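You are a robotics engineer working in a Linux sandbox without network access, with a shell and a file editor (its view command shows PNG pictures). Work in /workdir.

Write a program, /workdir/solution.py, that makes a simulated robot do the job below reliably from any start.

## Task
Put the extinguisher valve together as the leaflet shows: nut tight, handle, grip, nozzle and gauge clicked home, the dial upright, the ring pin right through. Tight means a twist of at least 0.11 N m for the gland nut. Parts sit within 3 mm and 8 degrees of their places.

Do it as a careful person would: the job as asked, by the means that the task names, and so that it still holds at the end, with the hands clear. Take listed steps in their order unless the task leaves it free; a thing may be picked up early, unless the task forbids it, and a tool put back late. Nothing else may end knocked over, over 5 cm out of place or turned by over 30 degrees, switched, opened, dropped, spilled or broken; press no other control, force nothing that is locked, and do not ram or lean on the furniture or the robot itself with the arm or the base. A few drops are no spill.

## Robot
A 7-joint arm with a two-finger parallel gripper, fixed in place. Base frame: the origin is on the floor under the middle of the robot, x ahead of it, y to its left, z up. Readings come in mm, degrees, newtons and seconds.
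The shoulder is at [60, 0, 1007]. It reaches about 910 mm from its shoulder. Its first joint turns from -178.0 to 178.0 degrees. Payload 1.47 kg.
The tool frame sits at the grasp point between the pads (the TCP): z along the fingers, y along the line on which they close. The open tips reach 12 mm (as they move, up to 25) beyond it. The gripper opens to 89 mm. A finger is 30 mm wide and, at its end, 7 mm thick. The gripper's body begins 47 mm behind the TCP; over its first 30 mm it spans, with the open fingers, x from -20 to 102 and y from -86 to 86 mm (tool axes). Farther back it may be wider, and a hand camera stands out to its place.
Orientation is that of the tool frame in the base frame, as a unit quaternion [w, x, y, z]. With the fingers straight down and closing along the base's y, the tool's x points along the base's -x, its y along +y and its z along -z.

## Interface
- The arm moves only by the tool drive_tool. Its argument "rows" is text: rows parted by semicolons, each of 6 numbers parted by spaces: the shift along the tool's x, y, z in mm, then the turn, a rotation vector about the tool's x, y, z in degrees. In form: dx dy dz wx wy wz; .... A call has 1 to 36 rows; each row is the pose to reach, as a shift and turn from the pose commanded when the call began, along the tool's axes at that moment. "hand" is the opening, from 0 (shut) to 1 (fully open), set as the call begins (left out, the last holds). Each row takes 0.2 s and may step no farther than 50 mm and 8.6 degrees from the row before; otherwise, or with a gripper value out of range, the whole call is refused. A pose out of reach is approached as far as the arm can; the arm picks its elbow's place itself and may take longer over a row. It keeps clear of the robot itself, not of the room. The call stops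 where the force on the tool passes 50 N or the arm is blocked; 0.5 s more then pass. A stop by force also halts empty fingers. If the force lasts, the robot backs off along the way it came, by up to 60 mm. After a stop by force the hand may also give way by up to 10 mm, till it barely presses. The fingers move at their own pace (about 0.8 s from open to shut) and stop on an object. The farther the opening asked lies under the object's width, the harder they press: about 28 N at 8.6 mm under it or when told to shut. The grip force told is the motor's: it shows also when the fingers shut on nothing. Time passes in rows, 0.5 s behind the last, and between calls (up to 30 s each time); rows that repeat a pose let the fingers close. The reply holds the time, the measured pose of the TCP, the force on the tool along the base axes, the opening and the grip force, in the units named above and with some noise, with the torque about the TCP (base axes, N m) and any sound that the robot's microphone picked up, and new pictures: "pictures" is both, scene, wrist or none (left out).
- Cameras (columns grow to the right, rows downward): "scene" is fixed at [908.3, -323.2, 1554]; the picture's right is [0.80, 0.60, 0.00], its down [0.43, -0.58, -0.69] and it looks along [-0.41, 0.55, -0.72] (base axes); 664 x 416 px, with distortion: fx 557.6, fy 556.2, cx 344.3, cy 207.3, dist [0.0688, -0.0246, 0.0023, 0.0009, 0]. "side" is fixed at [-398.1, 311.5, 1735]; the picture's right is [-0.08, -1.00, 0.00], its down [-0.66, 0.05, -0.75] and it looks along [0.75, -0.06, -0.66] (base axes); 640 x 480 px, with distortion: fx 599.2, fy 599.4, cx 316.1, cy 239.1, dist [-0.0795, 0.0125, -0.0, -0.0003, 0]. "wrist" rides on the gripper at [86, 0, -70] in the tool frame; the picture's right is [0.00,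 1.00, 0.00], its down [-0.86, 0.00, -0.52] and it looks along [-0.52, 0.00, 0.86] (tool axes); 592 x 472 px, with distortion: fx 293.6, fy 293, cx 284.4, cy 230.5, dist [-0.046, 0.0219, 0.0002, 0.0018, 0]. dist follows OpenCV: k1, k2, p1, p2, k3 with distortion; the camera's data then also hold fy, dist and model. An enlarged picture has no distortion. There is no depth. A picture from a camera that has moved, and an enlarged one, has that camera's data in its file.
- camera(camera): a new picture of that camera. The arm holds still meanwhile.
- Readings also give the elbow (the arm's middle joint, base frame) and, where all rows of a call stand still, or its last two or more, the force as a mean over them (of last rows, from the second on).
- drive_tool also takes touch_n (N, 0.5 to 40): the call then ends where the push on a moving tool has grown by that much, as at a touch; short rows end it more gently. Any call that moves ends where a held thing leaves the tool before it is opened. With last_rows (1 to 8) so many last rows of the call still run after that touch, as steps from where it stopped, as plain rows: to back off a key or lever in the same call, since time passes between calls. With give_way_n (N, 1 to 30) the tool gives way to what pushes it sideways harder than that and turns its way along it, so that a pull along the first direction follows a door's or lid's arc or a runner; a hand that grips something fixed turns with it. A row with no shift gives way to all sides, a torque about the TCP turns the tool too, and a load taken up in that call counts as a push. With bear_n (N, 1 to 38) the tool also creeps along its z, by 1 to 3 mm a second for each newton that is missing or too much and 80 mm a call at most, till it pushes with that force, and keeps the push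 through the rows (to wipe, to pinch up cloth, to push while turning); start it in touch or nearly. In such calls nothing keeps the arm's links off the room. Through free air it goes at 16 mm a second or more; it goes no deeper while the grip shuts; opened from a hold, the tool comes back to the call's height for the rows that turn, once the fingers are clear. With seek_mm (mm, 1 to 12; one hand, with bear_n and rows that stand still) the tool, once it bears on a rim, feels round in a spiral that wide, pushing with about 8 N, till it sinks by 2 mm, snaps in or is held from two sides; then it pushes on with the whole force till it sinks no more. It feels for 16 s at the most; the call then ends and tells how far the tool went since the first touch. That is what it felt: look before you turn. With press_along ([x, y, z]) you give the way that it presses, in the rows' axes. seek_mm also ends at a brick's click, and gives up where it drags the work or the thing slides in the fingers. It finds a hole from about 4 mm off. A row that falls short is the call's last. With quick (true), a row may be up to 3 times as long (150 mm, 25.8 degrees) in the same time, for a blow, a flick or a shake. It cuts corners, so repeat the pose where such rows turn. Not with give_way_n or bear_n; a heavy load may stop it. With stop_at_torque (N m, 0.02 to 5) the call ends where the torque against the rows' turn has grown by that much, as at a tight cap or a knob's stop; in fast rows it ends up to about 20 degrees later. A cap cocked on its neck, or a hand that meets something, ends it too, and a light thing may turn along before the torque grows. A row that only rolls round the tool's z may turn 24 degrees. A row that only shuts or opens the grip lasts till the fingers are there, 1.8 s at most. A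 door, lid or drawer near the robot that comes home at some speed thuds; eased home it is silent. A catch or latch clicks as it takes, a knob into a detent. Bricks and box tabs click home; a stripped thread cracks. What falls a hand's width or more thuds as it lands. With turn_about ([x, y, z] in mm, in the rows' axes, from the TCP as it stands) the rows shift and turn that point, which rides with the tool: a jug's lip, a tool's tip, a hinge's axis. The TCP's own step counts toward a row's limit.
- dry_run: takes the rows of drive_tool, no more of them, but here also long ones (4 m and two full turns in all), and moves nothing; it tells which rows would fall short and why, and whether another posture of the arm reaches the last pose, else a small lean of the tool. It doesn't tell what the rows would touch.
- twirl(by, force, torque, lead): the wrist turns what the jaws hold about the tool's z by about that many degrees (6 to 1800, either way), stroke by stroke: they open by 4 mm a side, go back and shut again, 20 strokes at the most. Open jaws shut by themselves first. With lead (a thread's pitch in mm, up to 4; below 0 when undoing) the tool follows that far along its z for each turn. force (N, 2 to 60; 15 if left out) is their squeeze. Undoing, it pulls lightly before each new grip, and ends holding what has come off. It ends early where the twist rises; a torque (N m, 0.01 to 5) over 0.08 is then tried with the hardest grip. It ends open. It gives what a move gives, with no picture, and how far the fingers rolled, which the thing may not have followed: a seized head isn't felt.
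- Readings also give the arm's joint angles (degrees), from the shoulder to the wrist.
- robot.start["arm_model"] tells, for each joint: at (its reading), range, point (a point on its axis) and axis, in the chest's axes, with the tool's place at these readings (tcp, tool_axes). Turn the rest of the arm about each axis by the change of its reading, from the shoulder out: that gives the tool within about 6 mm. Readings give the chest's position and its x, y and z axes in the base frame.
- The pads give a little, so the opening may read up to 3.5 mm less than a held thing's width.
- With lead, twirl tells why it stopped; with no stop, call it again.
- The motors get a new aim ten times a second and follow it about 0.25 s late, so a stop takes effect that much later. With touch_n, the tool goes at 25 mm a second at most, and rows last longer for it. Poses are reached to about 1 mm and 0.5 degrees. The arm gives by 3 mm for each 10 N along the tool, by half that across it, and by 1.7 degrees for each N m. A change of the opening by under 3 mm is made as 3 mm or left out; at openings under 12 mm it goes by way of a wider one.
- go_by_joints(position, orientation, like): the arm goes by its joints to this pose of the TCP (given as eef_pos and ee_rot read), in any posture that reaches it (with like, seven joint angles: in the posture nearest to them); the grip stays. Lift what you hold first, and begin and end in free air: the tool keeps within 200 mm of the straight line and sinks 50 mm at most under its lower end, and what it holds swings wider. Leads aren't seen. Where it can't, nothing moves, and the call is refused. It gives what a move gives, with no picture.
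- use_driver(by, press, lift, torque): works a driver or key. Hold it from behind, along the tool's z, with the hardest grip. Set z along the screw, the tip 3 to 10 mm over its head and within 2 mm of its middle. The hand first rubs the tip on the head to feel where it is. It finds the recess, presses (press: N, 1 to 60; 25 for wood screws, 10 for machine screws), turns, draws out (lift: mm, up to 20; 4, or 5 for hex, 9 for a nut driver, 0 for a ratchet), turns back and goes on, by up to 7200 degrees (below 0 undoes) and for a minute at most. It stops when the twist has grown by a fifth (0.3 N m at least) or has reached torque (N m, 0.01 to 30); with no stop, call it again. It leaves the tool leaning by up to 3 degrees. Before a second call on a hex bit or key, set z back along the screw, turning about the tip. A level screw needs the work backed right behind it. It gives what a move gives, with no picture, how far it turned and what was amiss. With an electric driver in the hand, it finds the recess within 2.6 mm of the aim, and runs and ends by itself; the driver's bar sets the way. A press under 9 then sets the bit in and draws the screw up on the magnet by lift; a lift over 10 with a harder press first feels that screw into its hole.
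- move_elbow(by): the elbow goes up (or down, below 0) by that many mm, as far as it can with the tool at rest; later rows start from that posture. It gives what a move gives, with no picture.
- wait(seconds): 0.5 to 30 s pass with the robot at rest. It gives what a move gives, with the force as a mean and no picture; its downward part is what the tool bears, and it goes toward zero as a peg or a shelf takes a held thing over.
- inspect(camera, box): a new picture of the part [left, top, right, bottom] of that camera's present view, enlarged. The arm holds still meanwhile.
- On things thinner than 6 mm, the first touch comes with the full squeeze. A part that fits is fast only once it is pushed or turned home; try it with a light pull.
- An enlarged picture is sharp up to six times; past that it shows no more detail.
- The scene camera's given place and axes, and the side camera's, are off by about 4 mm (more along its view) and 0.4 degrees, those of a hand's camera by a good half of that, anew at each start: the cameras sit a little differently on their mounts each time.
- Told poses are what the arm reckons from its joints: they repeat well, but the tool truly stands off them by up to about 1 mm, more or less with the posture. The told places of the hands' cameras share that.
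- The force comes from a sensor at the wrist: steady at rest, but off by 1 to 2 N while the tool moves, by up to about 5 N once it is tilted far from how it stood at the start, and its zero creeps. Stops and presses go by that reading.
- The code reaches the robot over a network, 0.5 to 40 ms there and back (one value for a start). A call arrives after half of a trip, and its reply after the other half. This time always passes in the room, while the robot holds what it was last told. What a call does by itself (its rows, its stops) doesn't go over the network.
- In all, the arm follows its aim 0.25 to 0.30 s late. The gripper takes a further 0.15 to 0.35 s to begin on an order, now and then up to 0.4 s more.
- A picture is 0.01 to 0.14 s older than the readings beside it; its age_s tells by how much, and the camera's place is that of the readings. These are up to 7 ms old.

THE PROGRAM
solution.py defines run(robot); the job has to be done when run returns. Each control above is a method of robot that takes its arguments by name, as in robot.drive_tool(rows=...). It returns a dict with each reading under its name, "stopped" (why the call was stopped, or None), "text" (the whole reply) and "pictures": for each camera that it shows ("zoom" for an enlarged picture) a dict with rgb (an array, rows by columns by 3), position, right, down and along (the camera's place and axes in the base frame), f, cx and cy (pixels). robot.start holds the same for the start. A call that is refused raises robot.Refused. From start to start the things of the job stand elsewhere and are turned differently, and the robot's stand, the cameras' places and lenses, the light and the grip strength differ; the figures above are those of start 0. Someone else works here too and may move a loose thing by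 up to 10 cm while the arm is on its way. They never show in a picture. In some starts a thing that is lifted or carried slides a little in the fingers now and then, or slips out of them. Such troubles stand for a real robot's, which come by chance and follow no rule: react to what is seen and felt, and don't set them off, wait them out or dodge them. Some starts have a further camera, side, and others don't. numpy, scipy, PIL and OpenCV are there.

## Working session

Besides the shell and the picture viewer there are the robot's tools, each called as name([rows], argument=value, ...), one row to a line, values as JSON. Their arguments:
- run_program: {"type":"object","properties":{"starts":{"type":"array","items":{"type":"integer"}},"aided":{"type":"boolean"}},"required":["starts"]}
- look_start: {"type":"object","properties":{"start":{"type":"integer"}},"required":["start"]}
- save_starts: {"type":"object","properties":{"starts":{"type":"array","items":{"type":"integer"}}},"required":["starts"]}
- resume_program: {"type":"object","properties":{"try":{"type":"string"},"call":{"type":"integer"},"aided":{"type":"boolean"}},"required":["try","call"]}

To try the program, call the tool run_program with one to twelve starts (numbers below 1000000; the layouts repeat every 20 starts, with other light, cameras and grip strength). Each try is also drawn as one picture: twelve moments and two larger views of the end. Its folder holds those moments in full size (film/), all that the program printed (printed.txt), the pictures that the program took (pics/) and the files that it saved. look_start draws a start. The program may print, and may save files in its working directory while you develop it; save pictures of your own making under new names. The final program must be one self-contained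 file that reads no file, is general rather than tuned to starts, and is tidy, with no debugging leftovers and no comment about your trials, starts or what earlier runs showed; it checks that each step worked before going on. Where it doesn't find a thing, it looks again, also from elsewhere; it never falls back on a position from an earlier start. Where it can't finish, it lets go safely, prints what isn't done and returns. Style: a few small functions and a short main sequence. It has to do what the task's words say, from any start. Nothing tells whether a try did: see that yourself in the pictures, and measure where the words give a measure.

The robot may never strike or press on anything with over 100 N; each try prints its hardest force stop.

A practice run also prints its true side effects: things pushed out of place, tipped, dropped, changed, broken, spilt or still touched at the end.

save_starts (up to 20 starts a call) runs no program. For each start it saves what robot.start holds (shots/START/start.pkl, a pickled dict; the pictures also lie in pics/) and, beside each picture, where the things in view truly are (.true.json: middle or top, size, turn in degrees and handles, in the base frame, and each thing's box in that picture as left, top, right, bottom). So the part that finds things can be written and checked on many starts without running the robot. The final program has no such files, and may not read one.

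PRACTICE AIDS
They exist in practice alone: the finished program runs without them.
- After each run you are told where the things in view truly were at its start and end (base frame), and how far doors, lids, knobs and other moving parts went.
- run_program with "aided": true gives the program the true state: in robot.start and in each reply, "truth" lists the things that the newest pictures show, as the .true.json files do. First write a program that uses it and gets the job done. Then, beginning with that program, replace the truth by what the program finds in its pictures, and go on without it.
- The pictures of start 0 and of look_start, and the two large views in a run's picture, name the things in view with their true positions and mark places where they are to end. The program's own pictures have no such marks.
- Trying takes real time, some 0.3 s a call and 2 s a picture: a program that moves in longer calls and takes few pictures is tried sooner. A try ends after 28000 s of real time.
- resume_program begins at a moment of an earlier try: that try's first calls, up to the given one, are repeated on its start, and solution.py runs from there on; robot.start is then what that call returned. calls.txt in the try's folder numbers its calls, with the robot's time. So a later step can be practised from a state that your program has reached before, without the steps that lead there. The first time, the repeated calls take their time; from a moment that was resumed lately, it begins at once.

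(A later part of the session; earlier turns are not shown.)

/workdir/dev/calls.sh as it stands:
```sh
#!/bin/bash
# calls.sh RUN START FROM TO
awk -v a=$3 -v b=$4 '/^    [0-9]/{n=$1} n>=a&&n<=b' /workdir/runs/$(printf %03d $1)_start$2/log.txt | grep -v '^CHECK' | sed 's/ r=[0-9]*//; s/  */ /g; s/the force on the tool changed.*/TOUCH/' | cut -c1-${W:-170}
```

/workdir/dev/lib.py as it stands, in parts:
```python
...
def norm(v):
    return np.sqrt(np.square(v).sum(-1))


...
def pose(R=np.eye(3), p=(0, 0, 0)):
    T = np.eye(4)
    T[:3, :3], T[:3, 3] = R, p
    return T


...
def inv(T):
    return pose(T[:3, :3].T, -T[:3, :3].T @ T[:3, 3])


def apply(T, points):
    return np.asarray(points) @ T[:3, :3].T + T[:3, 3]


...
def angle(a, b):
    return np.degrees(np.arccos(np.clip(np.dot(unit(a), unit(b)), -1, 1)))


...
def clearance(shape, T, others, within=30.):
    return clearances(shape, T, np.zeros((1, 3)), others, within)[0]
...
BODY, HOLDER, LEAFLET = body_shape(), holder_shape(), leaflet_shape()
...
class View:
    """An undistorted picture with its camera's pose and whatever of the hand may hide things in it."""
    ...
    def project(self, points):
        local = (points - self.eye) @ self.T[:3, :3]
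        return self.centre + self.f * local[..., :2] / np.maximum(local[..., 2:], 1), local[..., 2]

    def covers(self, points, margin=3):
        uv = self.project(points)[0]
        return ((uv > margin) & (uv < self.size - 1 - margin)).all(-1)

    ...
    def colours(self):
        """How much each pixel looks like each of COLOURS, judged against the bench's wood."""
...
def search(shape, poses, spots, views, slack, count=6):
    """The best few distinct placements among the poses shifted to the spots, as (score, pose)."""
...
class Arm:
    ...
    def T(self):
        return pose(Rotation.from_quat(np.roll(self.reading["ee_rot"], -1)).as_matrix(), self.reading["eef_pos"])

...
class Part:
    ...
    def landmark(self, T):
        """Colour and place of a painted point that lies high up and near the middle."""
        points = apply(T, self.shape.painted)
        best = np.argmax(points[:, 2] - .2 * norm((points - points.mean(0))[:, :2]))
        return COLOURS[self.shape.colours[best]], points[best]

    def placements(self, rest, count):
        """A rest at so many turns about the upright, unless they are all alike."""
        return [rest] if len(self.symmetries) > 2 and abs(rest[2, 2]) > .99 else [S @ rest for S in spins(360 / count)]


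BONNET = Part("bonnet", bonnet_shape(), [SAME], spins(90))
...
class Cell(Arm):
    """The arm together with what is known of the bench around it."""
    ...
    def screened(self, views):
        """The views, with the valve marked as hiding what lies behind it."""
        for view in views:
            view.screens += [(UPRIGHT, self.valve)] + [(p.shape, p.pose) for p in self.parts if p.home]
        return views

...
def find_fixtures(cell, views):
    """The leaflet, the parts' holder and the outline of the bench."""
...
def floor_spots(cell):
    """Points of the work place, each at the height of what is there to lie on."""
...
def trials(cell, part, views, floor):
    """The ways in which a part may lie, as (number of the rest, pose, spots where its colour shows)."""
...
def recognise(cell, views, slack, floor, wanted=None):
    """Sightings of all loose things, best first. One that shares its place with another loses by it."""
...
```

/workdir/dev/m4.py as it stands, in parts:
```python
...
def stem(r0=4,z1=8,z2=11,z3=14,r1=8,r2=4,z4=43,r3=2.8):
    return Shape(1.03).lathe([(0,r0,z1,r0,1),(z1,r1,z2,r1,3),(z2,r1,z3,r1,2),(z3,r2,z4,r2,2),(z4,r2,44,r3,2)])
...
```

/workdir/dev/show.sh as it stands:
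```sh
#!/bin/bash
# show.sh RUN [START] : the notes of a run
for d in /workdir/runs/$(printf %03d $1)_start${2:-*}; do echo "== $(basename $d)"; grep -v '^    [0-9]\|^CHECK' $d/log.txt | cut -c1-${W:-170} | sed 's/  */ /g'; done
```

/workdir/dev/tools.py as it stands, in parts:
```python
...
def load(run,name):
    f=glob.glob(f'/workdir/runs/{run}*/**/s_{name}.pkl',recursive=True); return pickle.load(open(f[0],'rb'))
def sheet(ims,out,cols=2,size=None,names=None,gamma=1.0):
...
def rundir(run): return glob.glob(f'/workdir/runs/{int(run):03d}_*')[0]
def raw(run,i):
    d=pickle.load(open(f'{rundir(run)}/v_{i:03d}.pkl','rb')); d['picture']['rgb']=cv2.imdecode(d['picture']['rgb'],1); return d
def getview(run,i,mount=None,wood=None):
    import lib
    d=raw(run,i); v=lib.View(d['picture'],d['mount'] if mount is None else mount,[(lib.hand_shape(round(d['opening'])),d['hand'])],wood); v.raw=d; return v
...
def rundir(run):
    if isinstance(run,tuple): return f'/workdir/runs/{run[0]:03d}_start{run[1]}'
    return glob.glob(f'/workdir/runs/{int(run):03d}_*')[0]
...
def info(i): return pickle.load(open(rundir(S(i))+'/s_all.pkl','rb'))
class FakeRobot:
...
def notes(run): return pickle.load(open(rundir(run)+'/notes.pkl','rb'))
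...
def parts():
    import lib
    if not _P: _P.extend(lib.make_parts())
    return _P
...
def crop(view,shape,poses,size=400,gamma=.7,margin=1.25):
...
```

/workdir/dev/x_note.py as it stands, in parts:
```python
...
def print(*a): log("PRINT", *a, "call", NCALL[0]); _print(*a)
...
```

```bash
cd /workdir; W=200 dev/show.sh 23 2; ls v | head -50; ls pics | head
```

```text
== 023_start2
PLAN spring rest 0 SEAT 0.4 w 14 tilts [0, 0] at [ 36. 100. 11.] call 48
 pregrasp spring p19 0.92 moved [-0.1 -0.4 0. ] turn [ 0. 0. -0.] err [0. 1.5 0.3] tilt 0/0
 inhand spring p20 0.62 moved [ 0.2 0.4 -0.3] turn [ 0.1 -0.3 0. ] err [0.3 0.8 0.1] tilt 0/0
 host p20 0.00 moved [-0.7 0.4 0.1] turn [-0. -0. -0.]
 left -5.3 call 64
 final spring p21 0.65 moved [-0.3 -0.4 0.3] turn [ 0.3 -0.2 -0. ] err [ 0.4 1.4 -0.5] tilt 0/0
PLAN stem rest 0 SEAT 0.6 w 8 tilts [0, 0] at [-13. 98. 22.] call 75
 pregrasp stem p24 0.98 moved [-1.1 0.3 0. ] turn [-0. 0. -0.] err [ 0.6 1.5 -0. ] tilt 0/0
 inhand stem p25 0.86 moved [-0.1 -0.1 -0.2] turn [ 0.1 0.9 -0. ] err [0.6 1. 0.8] tilt 0/1
 host p25 0.00 moved [-0.6 0.3 0.1] turn [-0. -0. 0.]
 left 0.2 call 91
 final stem p27 0.96 moved [ 0.3 -0.1 -0.5] turn [-0.1 -0.2 -0. ] err [-0.2 1.1 0.2] tilt 0/0
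PLAN gland nut rest 0 SEAT 2.2 w 27 tilts [0, 0] at [ 119. -138. 7.] call 104
 pregrasp nut p30 0.93 moved [ 0.1 0.5 -0.1] turn [ 0. 0. -0.] err [0.5 1.3 0.4] tilt 0/0
 inhand nut p31 0.84 moved [-0. 3. -2.] turn [0. 0.8 0. ] err [ 0.3 -2. -1.7] tilt 0/1
 host p31 0.00 moved [-0.5 0.2 -0.1] turn [-0. -0. -0.]
 left 7.3 call 120
 left 1.8 call 122
 final nut p33 0.89 moved [-0.3 0.4 -0.1] turn [ 0.1 -0.1 -0. ] err [-0.3 1.4 0.6] tilt 0/0
PLAN handle rest 1 STOPOVER 4.2 w 45.7 tilts [54, 35] at [-130. 85. 19.] call 140
 pregrasp handle p36 0.82 moved [-0.2 0.6 -0.1] turn [ 0. -0.4 0. ] err [0.9 1.3 0.1] tilt 90/90
 inhand handle p37 0.75 moved [-0.3 -0.3 -0.6] turn [0.6 0. 0. ] err [0.4 1. 0.8] tilt 1/1
PLAN handle rest 0 SEAT 0.4 w 37.6 tilts [0, 0] at [-179. 57. 27.] call 165
 pregrasp handle p40 0.76 moved [ 0. 0.4 -0.1] turn [0. 0. 0.1] err [-0.5 2.1 -0.3] tilt 0/0
 inhand handle p41 0.73 moved [-3.1 0.2 -2.1] turn [ 0.1 -0.3 -0.2] err [ 1.2 -0.6 1.4] tilt 0/0
 host p41 0.00 moved [-0. 0.2 -0. ] turn [-0. -0. -0.]
 left 11.2 call 183
 left 0.4 call 185
 pressed -1.0 clicked call 193
 final handle p43 0.70 moved [-0.2 -0.2 1.5] turn [-0. 0. 0.2] err [-0.9 1.9 -0.8] tilt 0/0
PLAN grip rest 0 SEAT 3.6 w 27.8 tilts [0, 0] at [-137. -121. 6.] call 206
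 pregrasp grip p46 0.93 moved [0. 0.1 0. ] turn [ 0. -0. -0.] err [-0.2 0.7 1.4] tilt 0/1
 inhand grip p47 0.91 moved [-0.5 -0.4 0.9] turn [-0.1 0.6 0.3] err [0.1 0.8 0.8] tilt 1/1
 host p47 0.00 moved [-0.2 0.5 -0. ] turn [-0. 0. 0.]
 left 0.7 call 222
 pressed -1.2 clicked call 228
 final grip p49 0.83 moved [-0.9 -0.1 -0.8] turn [ 0.9 -0. -0.5] err [-0.2 1.7 0.6] tilt 0/1
PLAN ring pin rest 0 SEAT 2.5 w 4 tilts [14, 89] at [146. 75. 40.] call 241
 pregrasp pin p52 0.65 moved [0.1 0.4 0. ] turn [0. 0. 0.] err [-0.5 1.2 0.4] tilt 4/1
PRINT the ring pin slipped out of the fingers; trying again call 251
 final pin p54 0.11 moved [ 0.4 -0.7 0.1] turn [ 0.2 0.3 -0.3] err [154.3 90. -78.4] tilt 8/90
PLAN ring pin rest 0 SEAT 2.5 w 4 tilts [15, 89] at [145. 74. 40.] call 343
 pregrasp pin p95 0.33 moved [-0.1 -0.3 0. ] turn [ 0. -0. -0.1] err [-1.8 3.6 0.9] tilt 8/0
PRINT the ring pin is no longer where it was; trying again call 349
PLAN ring pin rest 0 SEAT 2.6 w 4 tilts [16, 89] at [144. 75. 41.] call 357
 pregrasp pin p98 0.29 moved [-0. -0.4 0. ] turn [-0. 0. 0.] err [-1.1 3.3 0.2] tilt 8/1
PRINT the ring pin is no longer where it was; trying again call 363
PLAN ring pin rest 0 SEAT 2.5 w 4 tilts [15, 89] at [144. 76. 40.] call 396
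 pregrasp pin p113 0.78 moved [-0. 0.3 -0. ] turn [-0. 0. -0.1] err [-1.6 1.7 0.5] tilt 8/1
 inhand pin p114 0.93 moved [-0.1 0. -0.4] turn [ 0.5 -0.1 0. ] err [ 4.6 -4.1 0.9] tilt 90/89
 host p114 0.00 moved [-0.2 -0.1 -0. ] turn [-0. -0. 0.]
 left 39.1 call 415
 left 4.0 call 417
 left 0.0 call 419
 final pin p116 0.98 moved [ 0.3 -4.5 -0.6] turn [-1. -0.2 1. ] err [-1. -0. 1.3] tilt 92/91
 tips at 0.5 call 433
PRINT the ring pin is not in its place; trying again call 436
 final pin p118 0.94 moved [ 0.4 0.1 -0.2] turn [-1.1 -0.4 -2.8] err [-0.4 0.4 0.9] tilt 93/91
PLAN gauge rest 0 SEAT 2.5 w 30 tilts [14, 77] at [ 302. -107. 11.] call 476
 pregrasp gauge p133 0.97 moved [-0.5 -0.7 0.2] turn [-0. -0. -0.] err [1. 1.1 0.5] tilt 0/1
 inhand gauge p134 0.84 moved [-0.3 -1.5 -0.7] turn [-0.1 0.2 -0. ] err [1. 0.8 1.7] tilt 89/90
 host p134 0.00 moved [-0.1 -0. -0. ] turn [-0. 0. -0.]
 left 0.3 call 494
 pressed -2.5 clicked call 502
 final gauge p136 0.87 moved [ 0.1 -0.3 0.2] turn [0.3 0.1 0.4] err [-0.6 1. 0.5] tilt 90/90
PLAN nozzle rest 0 SEAT 3.0 w 19.4 tilts [15, 20] at [284. -38. 8.] call 553
 pregrasp nozzle p153 0.81 moved [-0.5 -0.6 -0. ] turn [ 0.1 -0. 0. ] err [0.4 1.1 0.5] tilt 86/86
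 inhand nozzle p154 0.67 moved [-0.4 0. -0.1] turn [-0. 0.1 0. ] err [-0.3 -0.3 1.1] tilt 90/90
 host p154 0.00 moved [ 0. 0.1 -0. ] turn [ 0. -0. -0.]
 left 5.7 call 571
 left -2.6 call 573
 pressed -3.1 call 577
 tips at 2.2 call 586
 final nozzle p156 0.52 moved [ 0.5 -0.1 0.5] turn [-1.6 -1.8 -0. ] err [-0.2 0.6 3.3] tilt 83/92
END calls 607 real 935 s cpu 130 s rss 203 home 11111111
a.png
a.txt
b.png
b.txt
sc0.png
sc1.png
sc2.png
sc3.png
sight0.pkl
sight13.pkl
stock0.pkl
stock1.pkl
stock10.pkl
stock11.pkl
stock12.pkl
stock13.pkl
stock14.pkl
stock15.pkl
stock16.pkl
stock17.pkl
stock18.pkl
stock19.pkl
stock2.pkl
stock3.pkl
stock4.pkl
stock5.pkl
stock6.pkl
stock7.pkl
stock8.pkl
stock9.pkl
sv0.png
sv1.png
sv10.png
sv11.png
sv12.png
sv13.png
sv14.png
sv15.png
sv16.png
sv17.png
sv18.png
sv19.png
sv2.png
sv3.png
sv4.png
sv5.png
sv6.png
sv7.png
sv8.png
sv9.png
```

View /workdir/start0/pics/000_scene.png

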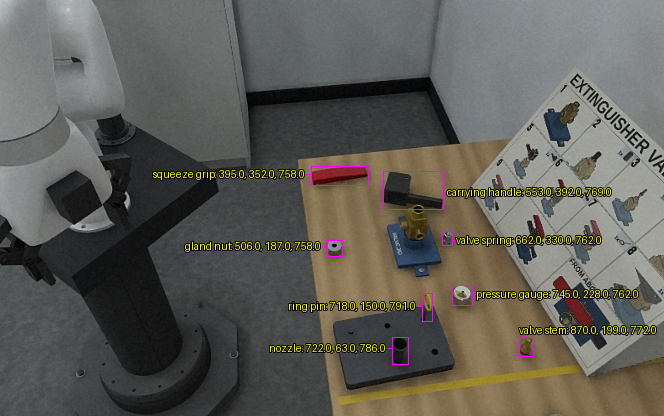

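```bash
cd /workdir; ls runs/023_start2/c_*; W=140 dev/calls.sh 23 2 563 592; dev/py - <<'E'
from tools import *
n=notes((23,2))[-1]; print(n['truth'])
E
```

```text
runs/023_start2/c_135.pkl
runs/023_start2/c_159.pkl
runs/023_start2/c_199.pkl
runs/023_start2/c_234.pkl
runs/023_start2/c_251.pkl
runs/023_start2/c_349.pkl
runs/023_start2/c_388.pkl
runs/023_start2/c_40.pkl
runs/023_start2/c_437.pkl
runs/023_start2/c_443.pkl
runs/023_start2/c_511.pkl
runs/023_start2/c_68.pkl
runs/023_start2/c_97.pkl
 563 [drive] t=992.3 [274.11 -44.28 55.52] w 21.1 F [0.42 0.28 0.6 ] 
 564 [drive] t=993.5 [273.89 -43.92 136.22] w 21.1 F [0.49 0.07 0.4 ] 
 565 [go_by] t=997.1 [ 77.55 0.03 137.82] w 21.1 F [0.35 0.21 0.9 ] 
 566 [drive] t=999.9 [78.33 -0.04 82.12] w 21.1 F [0.49 0.07 0.9 ] 
 567 [drive] t=1000.9 [78.33 -0.04 82.42] w 21.1 F [0.45 0.04 0.89] 
 568 [picture 154]
 inhand nozzle p154 0.67 moved [-0.4 0. -0.1] turn [-0. 0.1 0. ] err [-0.3 -0.3 1.1] tilt 90/90
 host p154 0.00 moved [ 0. 0.1 -0. ] turn [ 0. -0. -0.]
 569 [drive] t=1002.3 [78.97 -0.25 82.52] w 21.1 F [0.35 0.21 0.9 ] 
 570 [drive] t=1003.3 [78.12 0.18 81.32] w 21.1 F [0.42 0. 0.8 ] 
 571 [drive] t=1005.2 [66.88 0.08 82.72] w 20.8 F [7.56 1.36 0. ] 
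 left 5.7 call 571
 572 [drive] t=1022.0 [58.53 1.47 84.52] w 19.5 F [8.11 0.28 0.91] [('the tool went since the first touch', [-5.0, 7.0, 1.9])]
 573 [drive] t=1022.9 [58.6 1.54 84.32] w 19.5 F [ 4.25 -4.09 2.6 ] 
 left -2.6 call 573
 574 [drive] t=1024.1 [58.46 1.26 84.62] w 19.5 F [ 8.25 -0.82 -0.98] 
 575 [drive] t=1025.2 [58.25 1.33 85.32] w 19.5 F [10.63 -0.42 0.23] 
 576 [drive] t=1026.3 [57.82 1.18 86.02] w 19.5 F [13.31 0.24 -0.1 ] 
 577 [drive] t=1027.1 [57.75 1.11 86.02] w 19.5 F [ 7.01 -3.02 1.2 ] 
 pressed -3.1 call 577
 578 [drive] t=1028.8 [52.09 3.5 85.72] w 27.9 F [0.42 0.14 1. ] 
 579 [drive] t=1030.2 [ 65.31 2.48 123.72] w 27.9 F [0.42 0.14 0.9 ] 
 580 [drive] t=1031.3 [ 65.38 2.55 123.12] w 8.4 F [0.51 0.2 0.92] 
 581 [drive] t=1032.2 [ 65.38 2.69 133.92] w 8.4 F [ 0.5 -0.07 1. ] 
 582 [go_by] t=1033.2 [119.2 -0.35 133.82] w 8.4 F [0.49 0.07 1. ] 
 583 [drive] t=1036.0 [119.2 0.64 78.52] w 8.4 F [0.57 0.14 1.1 ] 
 584 [drive] t=1036.9 [119.27 0.71 78.92] w 8.4 F [0.52 0.08 1.04] 
 585 [drive] t=1037.9 [118.71 -0.14 79.22] w 8.4 F [0.49 0.07 0.9 ] 
 586 [drive] t=1040.0 [100.89 -0.47 78.52] w 8.4 F [ 3.89 -0.34 0.1 ] 
 tips at 2.2 call 586
 587 [drive] t=1041.2 [100.47 -1.46 79.02] w 8.4 F [ 7.01 1.05 -0.37] 
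 588 [drive] t=1042.3 [100.26 -1.82 79.22] w 8.4 F [10.23 0.93 -0.56] 
 589 [drive] t=1043.5 [100.12 -1.96 79.52] w 8.4 F [12.44 0.52 -1.31] 
 590 [drive] t=1044.6 [99.97 -2.24 79.72] w 8.4 F [14.85 0.77 -0.58] 
 591 [drive] t=1045.8 [99.62 -2.74 79.92] w 8.4 F [18.55 0.86 -0.66] 
 592 [drive] t=1046.9 [99.48 -3.02 80.02] w 8.4 F [21.27 1.21 -0.81] 
{'name': 'nozzle', 'centre': [580.0, 107.0, 814.0], 'size': [23.0, 23.0, 55.0], 'yaw': 84.0, 'tilt': 83, 'foot_top_z': [798.0, 830.0]}
```

```bash
cd /workdir; cat > dev/t13.py <<'E'
from tools import *
import lib
from lib import *
P=parts()
for c in (40,251,349,388,443,511):
    I=pickle.load(open(f'runs/023_start2/c_{c}.pkl','rb'))
    print(c,[(None if I['parts'][k][0] is None else apply(inv(I['valve']),apply(I['parts'][k][0],P[k].shape.middle)).round(0).tolist()) for k in (5,6,7)])
E
dev/py dev/t13.py; grep -n "picture" runs/023_start2/log.txt | awk '{print $2,$4}' | tr -d ']' | awk '$1>250' | tr '\n' ';'
```

```text
40 [[146.0, 75.0, 39.0], [302.0, -109.0, 12.0], [284.0, -39.0, 9.0]]
251 [None, [302.0, -109.0, 12.0], [284.0, -39.0, 9.0]]
349 [[145.0, 74.0, 40.0], [302.0, -109.0, 12.0], [284.0, -39.0, 9.0]]
388 [[145.0, 75.0, 41.0], None, [284.0, -39.0, 9.0]]
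443 [[-12.0, -11.0, 119.0], None, [284.0, -39.0, 9.0]]
511 [[-12.0, -11.0, 119.0], [0.0, -32.0, 60.0], [-304.0, 159.0, 9.0]]
254 53;256 54;259 55;261 56;263 57;265 58;267 59;269 60;272 61;274 62;276 63;278 64;280 65;282 66;284 67;288 68;290 69;292 70;294 71;296 72;298 73;300 74;302 75;304 76;306 77;308 78;310 79;312 80;314 81;316 82;318 83;320 84;322 85;324 86;326 87;328 88;330 89;332 90;334 91;336 92;338 93;343 94;349 95;352 96;357 97;363 98;366 99;368 100;370 101;372 102;374 103;376 104;378 105;380 106;382 107;384 108;386 109;388 110;391 111;396 112;402 113;413 114;425 115;427 116;441 117;443 118;446 119;448 120;450 121;452 122;454 123;456 124;459 125;461 126;463 127;465 128;467 129;469 130;472 131;476 132;481 133;491 134;509 135;511 136;515 137;519 138;523 139;525 140;527 141;529 142;531 143;533 144;536 145;538 146;540 147;542 148;544 149;546 150;549 151;553 152;558 153;568 154;602 155;605 156;
```

```bash
cd /workdir; cat > dev/t14.py <<'E'
"""t14.py RUN START CHECKPOINT FIRSTPIC [sheet]: replay a survey"""
from tools import *
import lib
from lib import *
def load_cell(run,start,c):
    I=pickle.load(open(f'{rundir((run,start))}/c_{c}.pkl','rb'))
    cell=Cell(FakeRobot(start))
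    for k in "valve mount wood outline in_hand aim".split(): setattr(cell,k,I[k])
    cell.fixtures=list(zip((BODY,LEAFLET,HOLDER),I["fixtures"])); cell.strangers=[(BONNET.shape,T) for T in I["strangers"]]
    for p,(p.pose,p.rest,p.home,p.placed,pl) in zip(cell.parts,I["parts"]): pass
    return cell
if __name__=='__main__':
    run,start,c,p0=map(int,sys.argv[1:5])
    cell=load_cell(run,start,c)
    views=cell.screened([getview((run,start),k,None,cell.wood) for k in range(p0,p0+12)])
    if len(sys.argv)>5: sheet([v.rgb for v in views],'v/a.png',4,(400,320),list(range(p0,p0+12)))
    find_fixtures(cell,views)
    print('outline',len(cell.outline),[apply(inv(cell.valve),T[:3,3]).round(0) for _,T in cell.fixtures])
    fl=apply(inv(cell.valve),floor_spots(cell)); print(fl.min(0),fl.max(0))
    for f in recognise(cell,views,3,floor_spots(cell)): print(f.part.name,f.rest,'%.2f'%f.score,apply(inv(cell.valve),f.middle).round(0))
    print({t['name']:apply(inv(cell.valve),t['centre']).round(0).tolist() for t in views[0].raw['truth']})
E
dev/py dev/t14.py 23 2 349 99; dev/py dev/t14.py 23 2 443 119 s
```

```text
outline 6 [array([0., 0., 0.]), array([-45., 185.,   0.]), array([157.,   6.,  -0.])]
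[-285. -200.    0.] [438.  208.   17.8]
bonnet 0 0.90 [360. 120.   9.]
bonnet 0 0.90 [360.  50.   9.]
bonnet 0 0.89 [360. -20.   9.]
bonnet 0 0.75 [ 305. -109.    9.]
nozzle 0 0.74 [284. -39.   9.]
nozzle 0 0.68 [ 338. -217.    9.]
ring pin 0 0.60 [145.  75.  41.]
nozzle 0 0.54 [-156. -219.    9.]
nozzle 0 0.54 [-252. -218.    9.]
nozzle 0 0.42 [183.  -2.  36.]
nozzle 0 0.41 [204.  55.  36.]
{'valve spring': [0.0, 1.0, 76.0], 'valve stem': [0.0, 1.0, 101.0], 'ring pin': [143.0, 78.0, 41.0], 'gland nut': [-1.0, 2.0, 98.0], 'carrying handle': [-33.0, 2.0, 105.0], 'squeeze grip': [-30.0, 2.0, 132.0], 'pressure gauge': [302.0, -106.0, 12.0], 'nozzle': [284.0, -37.0, 9.0]}
outline 7 [array([0., 0., 0.]), array([-45., 189.,   0.]), array([156.,   7.,  -0.])]
[-288. -200.    0.] [438.  208.   17.8]
bonnet 0 0.89 [359.  50.   9.]
bonnet 0 0.88 [359. -20.   9.]
bonnet 0 0.81 [359. 120.   9.]
gauge 0 0.76 [ 301. -108.   12.]
nozzle 0 0.72 [-304.  159.    9.]
nozzle 0 0.57 [-304.   -9.    9.]
nozzle 0 0.56 [-303.   39.    9.]
nozzle 0 0.55 [-304.   15.    9.]
nozzle 0 0.52 [282. -38.   9.]
nozzle 0 0.52 [-140. -218.    9.]
nozzle 1 0.47 [-248. -202.   28.]
bonnet 0 0.46 [-289.  102.    9.]
nozzle 1 0.45 [-285. -178.   28.]
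{'valve spring': [0.0, 1.0, 76.0], 'valve stem': [0.0, 1.0, 101.0], 'ring pin': [-12.0, -11.0, 120.0], 'gland nut': [-1.0, 2.0, 98.0], 'carrying handle': [-33.0, 2.0, 105.0], 'squeeze grip': [-30.0, 2.0, 132.0], 'pressure gauge': [302.0, -106.0, 12.0], 'nozzle': [284.0, -37.0, 9.0]}
```

View /workdir/v/a.png

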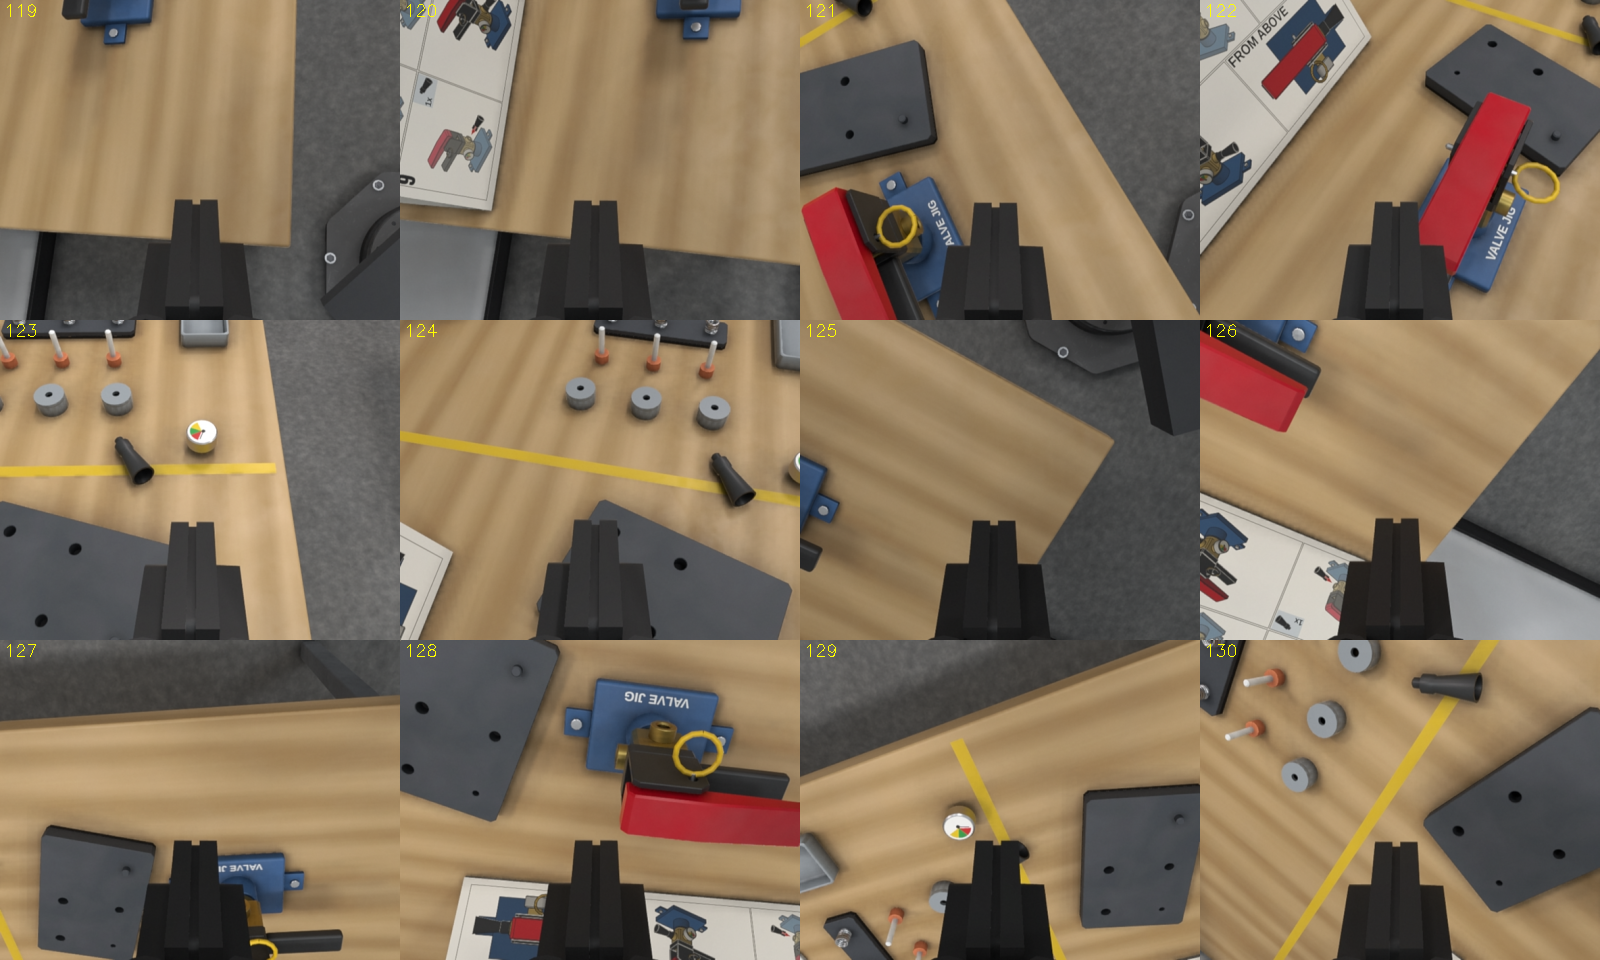

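```bash
cd /workdir; W=150 dev/show.sh 23 0 | tail -22; ls runs/023_start0/c_* runs/023_start5/c_*; grep "picture" runs/023_start0/log.txt | awk '{print $1,$3}' | tr -d ']' | tr '\n' ';'; echo;  grep "picture" runs/023_start5/log.txt | awk '{print $1,$3}' | tr -d ']' | tr '\n' ';'
```

```text
 pregrasp spring p19 0.90 moved [ 1. -0.2 0. ] turn [ 0. -0. 0.] err [-0.2 0.2 0.1] tilt 0/0
 inhand spring p20 0.70 moved [0.2 0.9 0.2] turn [-0. 6.7 -0. ] err [-0.1 -1.6 0.3] tilt 0/7
 host p20 0.00 moved [ 0.4 0.2 -0. ] turn [-0. -0. -0.]
 left 3.9 call 62
 left -5.9 call 64
 final spring p21 0.65 moved [-0.5 -1.2 0. ] turn [ 0.4 0.4 -0. ] err [-0. -0.2 -0.3] tilt 0/1
PLAN stem rest 0 SEAT 2.1 w 8 tilts [38, 37] at [240. 118. 22.] call 75
 pregrasp stem p24 0.96 moved [ 0.4 -0.1 -0. ] turn [0. 0. 0.] err [-0.1 -0.4 -0.4] tilt 0/0
 inhand stem p25 0.83 moved [-0.4 0.1 1.6] turn [ 0. -9.7 -0. ] err [ 0.7 -0.9 -1.6] tilt 0/10
 host p25 0.00 moved [0.3 0.4 0.1] turn [ 0. -0. -0.]
 left 2.8 call 92
 left 2.8 call 94
 left 2.4 call 96
 inhand stem p26 0.83 moved [-0.3 0.1 -0. ] turn [ 0. -0.6 0. ] err [ 1.1 -0.2 -2. ] tilt 9/0
 host p26 0.00 moved [0.2 0.4 0.1] turn [ 0. -0. -0.]
 left 2.5 call 101
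 left 2.6 call 103
 left 2.5 call 105
PRINT the stem did not go in; trying again call 106
 inhand stem p27 0.81 moved [-0.3 -0.5 -0.1] turn [-0. 0.1 -0. ] err [-0.1 -0.9 -1.5] tilt 9/0
PRINT Stopped: the stem was not found. Not done: stem, gland nut, handle, grip, ring pin, gauge, nozzle. call 271
END calls 273 real 423 s cpu 97 s rss 224 home 10000000
runs/023_start0/c_116.pkl
runs/023_start0/c_38.pkl
runs/023_start0/c_68.pkl
runs/023_start5/c_136.pkl
runs/023_start5/c_39.pkl
runs/023_start5/c_66.pkl
runs/023_start5/c_99.pkl
4 0;7 1;10 2;12 3;14 4;16 5;18 6;20 7;22 8;24 9;26 10;28 11;30 12;32 13;34 14;36 15;38 16;41 17;45 18;50 19;59 20;68 21;71 22;75 23;80 24;90 25;99 26;111 27;120 28;125 29;128 30;130 31;132 32;134 33;136 34;138 35;140 36;142 37;144 38;146 39;148 40;150 41;153 42;157 43;161 44;165 45;169 46;173 47;177 48;179 49;181 50;183 51;185 52;187 53;189 54;191 55;193 56;195 57;197 58;199 59;202 60;206 61;210 62;214 63;219 64;223 65;226 66;228 67;230 68;232 69;234 70;236 71;238 72;240 73;242 74;244 75;246 76;248 77;251 78;255 79;259 80;263 81;267 82;271 83;
3 0;5 1;7 2;10 3;15 4;17 5;19 6;21 7;23 8;25 9;27 10;29 11;31 12;33 13;35 14;37 15;39 16;43 17;47 18;52 19;60 20;66 21;69 22;73 23;78 24;86 25;97 26;99 27;101 28;103 29;106 30;108 31;110 32;112 33;114 34;116 35;119 36;121 37;123 38;125 39;127 40;129 41;132 42;136 43;140 44;144 45;147 46;149 47;151 48;153 49;155 50;157 51;160 52;162 53;164 54;166 55;168 56;170 57;173 58;177 59;181 60;185 61;189 62;194 63;197 64;199 65;201 66;203 67;205 68;207 69;209 70;211 71;213 72;215 73;217 74;219 75;223 76;227 77;231 78;235 79;239 80;244 81;248 82;250 83;252 84;254 85;256 86;258 87;260 88;262 89;264 90;266 91;268 92;270 93;273 94;277 95;281 96;285 97;289 98;293 99;
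```

```bash
cd /workdir; cat > dev/t15.py <<'E'
from tools import *
import lib
from lib import *
from t14 import load_cell
cell=load_cell(23,0,116); stem=cell.parts[1]
ims=[]
for r,ks in (((23,0),(28,29,44,78)),((23,5),(26,27,35,51))):
  cell=load_cell(*r,116 if r[1]==0 else 136); stem=cell.parts[1]
  for k in ks:
    v=getview(r,k,None,cell.wood); t=[t for t in v.raw['truth'] if 'stem' in t['name']][0]; c=np.array(t['centre'])
    print(r,k,apply(inv(cell.valve),c).round(0),t.get('tilt'),t.get('yaw'),v.covers(c[None]))
    uv,d=v.project(c); h=40*v.f/d; kk=150/h
    M=np.array([[kk,0,150-kk*uv[0]],[0,kk,150-kk*uv[1]]])
    ims.append(cv2.warpAffine(v.rgb,M,(300,300)))
    ims.append(cv2.warpAffine(np.uint8(255*np.dstack([v.colours()[3]]*3)),M,(300,300)))
sheet(ims,'v/a.png',4,(300,300),[i//2 for i in range(len(ims))])
print([stem.landmark(R) for R in stem.rests])
E
dev/py dev/t15.py
```

```text
(23, 0) 28 [225.  92.   7.] 98 102.0 [ True]
(23, 0) 29 [225.  92.   7.] 98 102.0 [ True]
(23, 0) 44 [225.  92.   7.] 98 102.0 [ True]
(23, 0) 78 [225.  92.   7.] 98 102.0 [ True]
(23, 5) 26 [156.  39.  25.] 98 15.0 [ True]
(23, 5) 27 [156.  39.  25.] 98 15.0 [False]
(23, 5) 35 [156.  39.  25.] 98 15.0 [ True]
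(23, 5) 51 [156.  39.  25.] 98 15.0 [ True]
[('gold', array([ 0.,  0., 38.])), ('gold', array([0.  , 4.  , 9.11]))]
```

View /workdir/v/a.png

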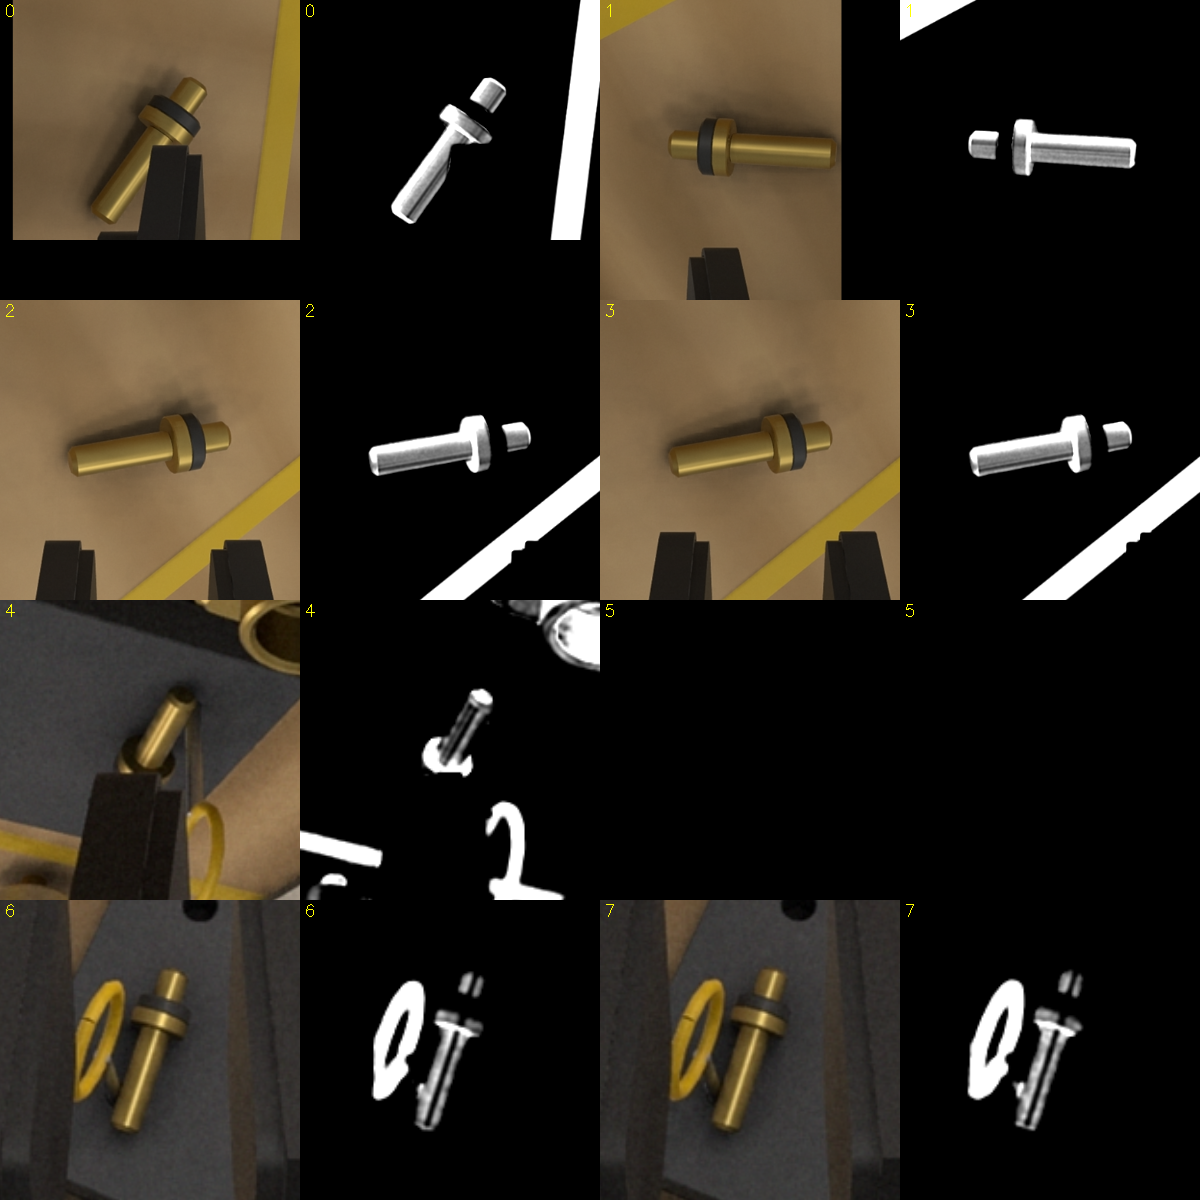

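```bash
cd /workdir; cat > dev/t16.py <<'E'
"""t16.py RUN START CHECKPOINT PIC PART: replay an examine"""
from tools import *
import lib
from lib import *
from t14 import load_cell
run,start,c,k,pi=map(int,sys.argv[1:6])
cell=load_cell(run,start,c); part=cell.parts[pi]
views=[getview((run,start),j,None,cell.wood) for j in (k,k+1)]
t=[t for t in views[0].raw['truth'] if part.name.split()[-1] in t['name'] and not t['name'].startswith('tap')][0]; middle=np.array(t['centre']); print(t)
floor=floor_spots(cell); floor=floor[norm((floor-middle)[:,:2])<part.shape.radius+20]
views=cell.screened(views)
for n,rest,spots in trials(cell,part,views,floor):
    print('rest',n,len(spots),[('%.2f'%s,(apply(T,part.shape.middle)-middle).round(0).tolist(),round(clearance(part.shape,T,cell.fixtures,0),1)) for s,T in search(part.shape,part.placements(rest,max(16,int(part.shape.radius))),spots,views,2.4)])
F=recognise(cell,views,2.4,floor,part)
for f in F: print(f.part.name,f.rest,'%.2f'%f.score,(f.middle-middle).round(1),'tilt %.1f'%angle(f.pose[:3,2],Z))
F=[f for f in F if f.part is part][:3]
if F: sheet([crop(v,part.shape,[f.pose for f in F],500) for v in views],'v/a.png',2)
E
dev/py dev/t16.py 23 0 116 44 1; dev/py dev/t16.py 23 0 116 78 1; dev/py dev/t16.py 23 0 116 28 1;  dev/py dev/t14.py 23 0 116 30
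```

```text
{'name': 'valve stem', 'centre': [841.0, 191.0, 757.0], 'size': [16.0, 16.0, 44.0], 'yaw': 102.0, 'tilt': 98, 'foot_top_z': [743.0, 771.0]}
rest 0 38 []
rest 1 29 [('0.49', [3.0, -2.0, 0.0], np.float64(0.0)), ('0.38', [-20.0, -7.0, 0.0], np.float64(0.0))]
stem 1 0.44 [ 2.3 -1.5  0.1] tilt 98.0
{'name': 'valve stem', 'centre': [841.0, 191.0, 757.0], 'size': [16.0, 16.0, 44.0], 'yaw': 102.0, 'tilt': 98, 'foot_top_z': [743.0, 771.0]}
rest 0 43 []
rest 1 31 [('0.48', [3.0, -2.0, 0.0], np.float64(0.0))]
stem 1 0.45 [ 2.5 -1.5  0.1] tilt 98.0
{'name': 'valve stem', 'centre': [841.0, 191.0, 757.0], 'size': [16.0, 16.0, 44.0], 'yaw': 102.0, 'tilt': 98, 'foot_top_z': [743.0, 771.0]}
rest 0 39 []
rest 1 44 [('0.56', [-13.0, -7.0, 0.0], np.float64(0.0)), ('0.49', [3.0, -2.0, 0.0], np.float64(0.0))]
stem 1 0.61 [-13.6  -7.1   0.2] tilt 98.0
outline 10 [array([0., 0., 0.]), array([ 85., 177.,   0.]), array([201., -84.,  -0.])]
[-285. -203.   -0.] [438.  208.   17.8]
bonnet 0 0.93 [360.  49.   9.]
bonnet 0 0.92 [360. -21.   9.]
bonnet 0 0.92 [360. 119.   9.]
gland nut 0 0.89 [  -9. -146.    6.]
ring pin 0 0.87 [166. -23.  40.]
nozzle 0 0.86 [231. -82.  36.]
handle 1 0.82 [-121.   31.   18.]
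gauge 0 0.78 [131.  51.  12.]
grip 0 0.77 [-205. -108.    6.]
stem 0 0.57 [ 272. -167.   22.]
stem 1 0.56 [223.  88.   6.]
stem 1 0.51 [273. 163.   7.]
bonnet 0 0.47 [ -12. -146.    9.]
stem 1 0.46 [273.  41.   7.]
bonnet 0 0.46 [131.  53.   9.]
gland nut 0 0.42 [363. 123.   8.]
handle 1 0.41 [  47. -217.   19.]
{'valve spring': [-0.0, 0.0, 76.0], 'valve stem': [225.0, 92.0, 7.0], 'ring pin': [167.0, -24.0, 41.0], 'gland nut': [-10.0, -147.0, 8.0], 'carrying handle': [-121.0, 32.0, 19.0], 'squeeze grip': [-205.0, -108.0, 8.0], 'pressure gauge': [131.0, 50.0, 12.0], 'nozzle': [231.0, -83.0, 36.0]}
```

```bash
cd /workdir; W=120 dev/calls.sh 23 2 493 505; W=120 dev/calls.sh 23 2 182 195;  W=120 dev/calls.sh 23 2 413 421; dev/py - <<'E'
from tools import *
from lib import *
for i in range(20):
    s=pickle.load(open(f'/workdir/shots/{i}/start.pkl','rb')); V=info(i)['valve']; o=[]
    for n,p in s['pictures'].items():
        if n=='wrist': continue
        d=apply(inv(V),p['position'])-100*Z; v=View(p)
        o.append('%s az %.0f el %.0f d %.0f px/mm %.1f uv %s'%(n,np.degrees(np.arctan2(d[1],d[0])),90-angle(d,Z),norm(d),6*p['f']/norm(d),(v.project(apply(V,100*Z))[0]/v.size).round(2)))
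    print(i,' | '.join(o))
E
```

```text
 493 [drive] t=888.2 [ 0.52 -69.89 60.42] w 29.4 F [ 0.5 -0.07 0.4 ] 
 494 [drive] t=890.2 [ -0.58 -52.71 59.82] w 29.4 F [-1.76 -2.2 0.5 ] 
 left 0.3 call 494
 495 [drive] t=891.3 [ -0.65 -52.64 59.82] w 29.4 F [-1.51 -6.72 0.5 ] 
 496 [drive] t=892.5 [ -0.66 -52.5 59.72] w 29.4 F [ -2.11 -11.26 1.72] 
 497 [drive] t=893.6 [ -0.73 -52.43 59.62] w 29.4 F [ -2.24 -16.5 3.41] 
 498 [drive] t=894.8 [ -0.8 -52.36 59.72] w 29.4 F [ -2.75 -20.46 3.2 ] 
 499 [drive] t=895.9 [ -0.87 -51.72 59.42] w 29.4 F [ -2.04 -23.77 3.78] 
 500 [drive] t=897.1 [ -0.94 -51.37 59.42] w 29.4 F [ -1.9 -26.54 2.96] 
 501 [drive] t=898.2 [ -1.02 -49.88 59.52] w 29.4 F [ -1.83 -28.52 2.03] snap 
 502 [drive] t=899.0 [ -0.87 -49.88 59.52] w 29.4 F [-0.7 -3.11 1.1 ] 
 pressed -2.5 clicked call 502
 503 [drive] t=900.3 [ -0.88 -48.89 59.62] w 38.1 F [ 0.42 -0.14 0.8 ] 
 504 [drive] t=901.8 [ 4.32 -88.2 68.72] w 38.1 F [0.49 0.07 0.7 ] 
 505 [drive] t=903.6 [ 3.54 -87.99 192.12] w 38.1 F [ 0.42 -0.14 0.6 ] 
 182 [drive] t=391.7 [ 5.43 -0.44 181.22] w 37.5 F [-0.28 -0.14 -0.4 ] 
 183 [drive] t=395.9 [ 5.57 0.13 137.92] w 37.5 F [-0.14 0.85 0.7 ] stopped in row 18: TOUCH
 left 11.2 call 183
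 184 [drive] t=407.8 [ 2.6 1.25 127.12] w 37.5 F [-0.69 0.31 7.04] stopped in row 3: it sank and bears again, or is held
 185 [drive] t=408.8 [ 2.67 1.6 127.12] w 37.5 F [-0.35 -0.64 0.6 ] 
 left 0.4 call 185
 186 [drive] t=409.9 [ 2.81 1.74 127.02] w 37.5 F [-1.25 -2.29 5.23] 
 187 [drive] t=411.1 [ 3.02 1.82 126.72] w 37.5 F [-2.33 -4.03 8.85] 
 188 [drive] t=412.2 [ 3.09 1.75 126.72] w 37.5 F [-2.67 -4.37 13.16] 
 189 [drive] t=413.4 [ 3.02 1.67 126.62] w 37.5 F [-2.6 -3.92 16. ] 
 190 [drive] t=414.5 [ 3.02 1.53 126.52] w 37.5 F [-3.01 -4.51 20.29] 
 191 [drive] t=415.7 [ 2.81 1.32 126.42] w 37.5 F [-2.02 -4.94 23. ] 
 192 [drive] t=416.8 [ 2.53 1.32 125.72] w 37.5 F [-2.24 -2.3 24.16] snap 
 193 [drive] t=417.6 [ 2.53 1.32 125.72] w 37.5 F [-0.57 -0. 0.6 ] 
 pressed -1.0 clicked call 193
 194 [drive] t=418.9 [ 3.23 2.31 125.72] w 46.8 F [-0.42 -0.14 0.1 ] 
 195 [drive] t=420.2 [ 2.53 1.32 165.32] w 46.8 F [-0.42 -0.28 -0.2 ] 
 413 [picture 114]
 inhand pin p114 0.93 moved [-0.1 0. -0.4] turn [ 0.5 -0.1 0. ] err [ 4.6 -4.1 0.9] tilt 90/89
 host p114 0.00 moved [-0.2 -0.1 -0. ] turn [-0. -0. 0.]
 414 [drive] t=753.0 [ -7.37 -108.59 118.52] w 4.0 F [ 0.14 -0.14 0.7 ] 
 415 [drive] t=754.9 [ -7.82 -96.29 118.22] w 4.0 F [ 0.43 -0.56 0.6 ] stopped in row 7: TOUCH
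 left 39.1 call 415
 416 [drive] t=764.8 [-10.39 -61.01 120.62] w 4.0 F [-0.14 -5.98 0.64] stopped in row 3: it sank and bears again, or is 
 417 [drive] t=766.0 [-10.39 -61.01 120.52] w 4.0 F [ 0. -0.57 0.7 ] stopped in row 3: TOUCH
 left 4.0 call 417
 418 [drive] t=770.9 [-12.4 -50.83 121.52] w 4.0 F [-1.29 -6.56 1.99] stopped in row 3: it sank and bears again, or is h
 419 [drive] t=772.3 [-11.74 -57.13 121.42] w 4.0 F [ 0.21 -0.07 0.5 ] 
 left 0.0 call 419
 420 [drive] t=773.6 [-11.75 -56.98 121.42] w 12.7 F [0.42 0. 0.7 ] 
 421 [drive] t=774.9 [ -0.19 -95.84 121.52] w 12.7 F [0.14 0. 0.6 ] 
0 scene az -19 el 46 d 975 px/mm 3.4 uv [0.63 0.5 ] | side az -137 el 41 d 1346 px/mm 2.7 uv [0.46 0.49]
1 scene az -147 el 52 d 901 px/mm 3.4 uv [0.44 0.55] | side az -47 el 49 d 931 px/mm 3.4 uv [0.52 0.47]
2 scene az -29 el 34 d 986 px/mm 3.1 uv [0.55 0.48] | side az -151 el 38 d 896 px/mm 3.7 uv [0.43 0.52]
3 scene az -20 el 40 d 878 px/mm 3.4 uv [0.46 0.51] | side az -149 el 42 d 849 px/mm 3.6 uv [0.45 0.5 ]
4 scene az -36 el 51 d 941 px/mm 3.6 uv [0.48 0.49] | side az 170 el 60 d 904 px/mm 3.7 uv [0.46 0.56]
5 scene az -40 el 50 d 967 px/mm 3.5 uv [0.51 0.48] | side az 64 el 75 d 1242 px/mm 2.9 uv [0.55 0.6 ]
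6 scene az -26 el 33 d 956 px/mm 3.3 uv [0.58 0.5 ] | side az -145 el 37 d 872 px/mm 4.1 uv [0.43 0.58]
7 scene az -25 el 25 d 903 px/mm 3.0 uv [0.53 0.49] | side az -141 el 60 d 875 px/mm 3.6 uv [0.47 0.5 ]
8 scene az -42 el 52 d 888 px/mm 3.7 uv [0.54 0.49] | side az 139 el 58 d 825 px/mm 3.8 uv [0.5  0.55]
9 scene az -25 el 43 d 925 px/mm 3.4 uv [0.51 0.49] | side az -131 el 48 d 857 px/mm 3.6 uv [0.43 0.54]
10 scene az -26 el 40 d 939 px/mm 3.6 uv [0.5  0.42] | side az -153 el 43 d 873 px/mm 3.7 uv [0.47 0.56]
11 scene az -131 el 40 d 839 px/mm 3.7 uv [0.51 0.55] | side az 0 el 37 d 888 px/mm 3.4 uv [0.49 0.51]
12 scene az -39 el 53 d 924 px/mm 3.6 uv [0.52 0.49] | side az -37 el 37 d 1663 px/mm 2.2 uv [0.5  0.51]
13 scene az -37 el 44 d 945 px/mm 3.6 uv [0.51 0.5 ] | side az -154 el 47 d 890 px/mm 3.3 uv [0.41 0.51]
14 scene az -44 el 35 d 971 px/mm 3.3 uv [0.52 0.5 ] | side az -164 el 40 d 869 px/mm 3.9 uv [0.39 0.53]
15 scene az -32 el 50 d 967 px/mm 3.4 uv [0.6  0.46] | side az -150 el 54 d 919 px/mm 3.9 uv [0.45 0.52]
16 scene az -38 el 40 d 942 px/mm 3.5 uv [0.5  0.51] | side az -144 el 44 d 869 px/mm 4.1 uv [0.5  0.63]
17 scene az -31 el 49 d 917 px/mm 3.4 uv [0.55 0.46] | side az -151 el 53 d 868 px/mm 3.3 uv [0.42 0.53]
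18 scene az -154 el 60 d 861 px/mm 3.1 uv [0.46 0.57] | side az -36 el 53 d 931 px/mm 3.7 uv [0.56 0.46]
19 scene az -30 el 52 d 887 px/mm 3.2 uv [0.47 0.49] | side az -157 el 55 d 857 px/mm 3.4 uv [0.46 0.52]
```

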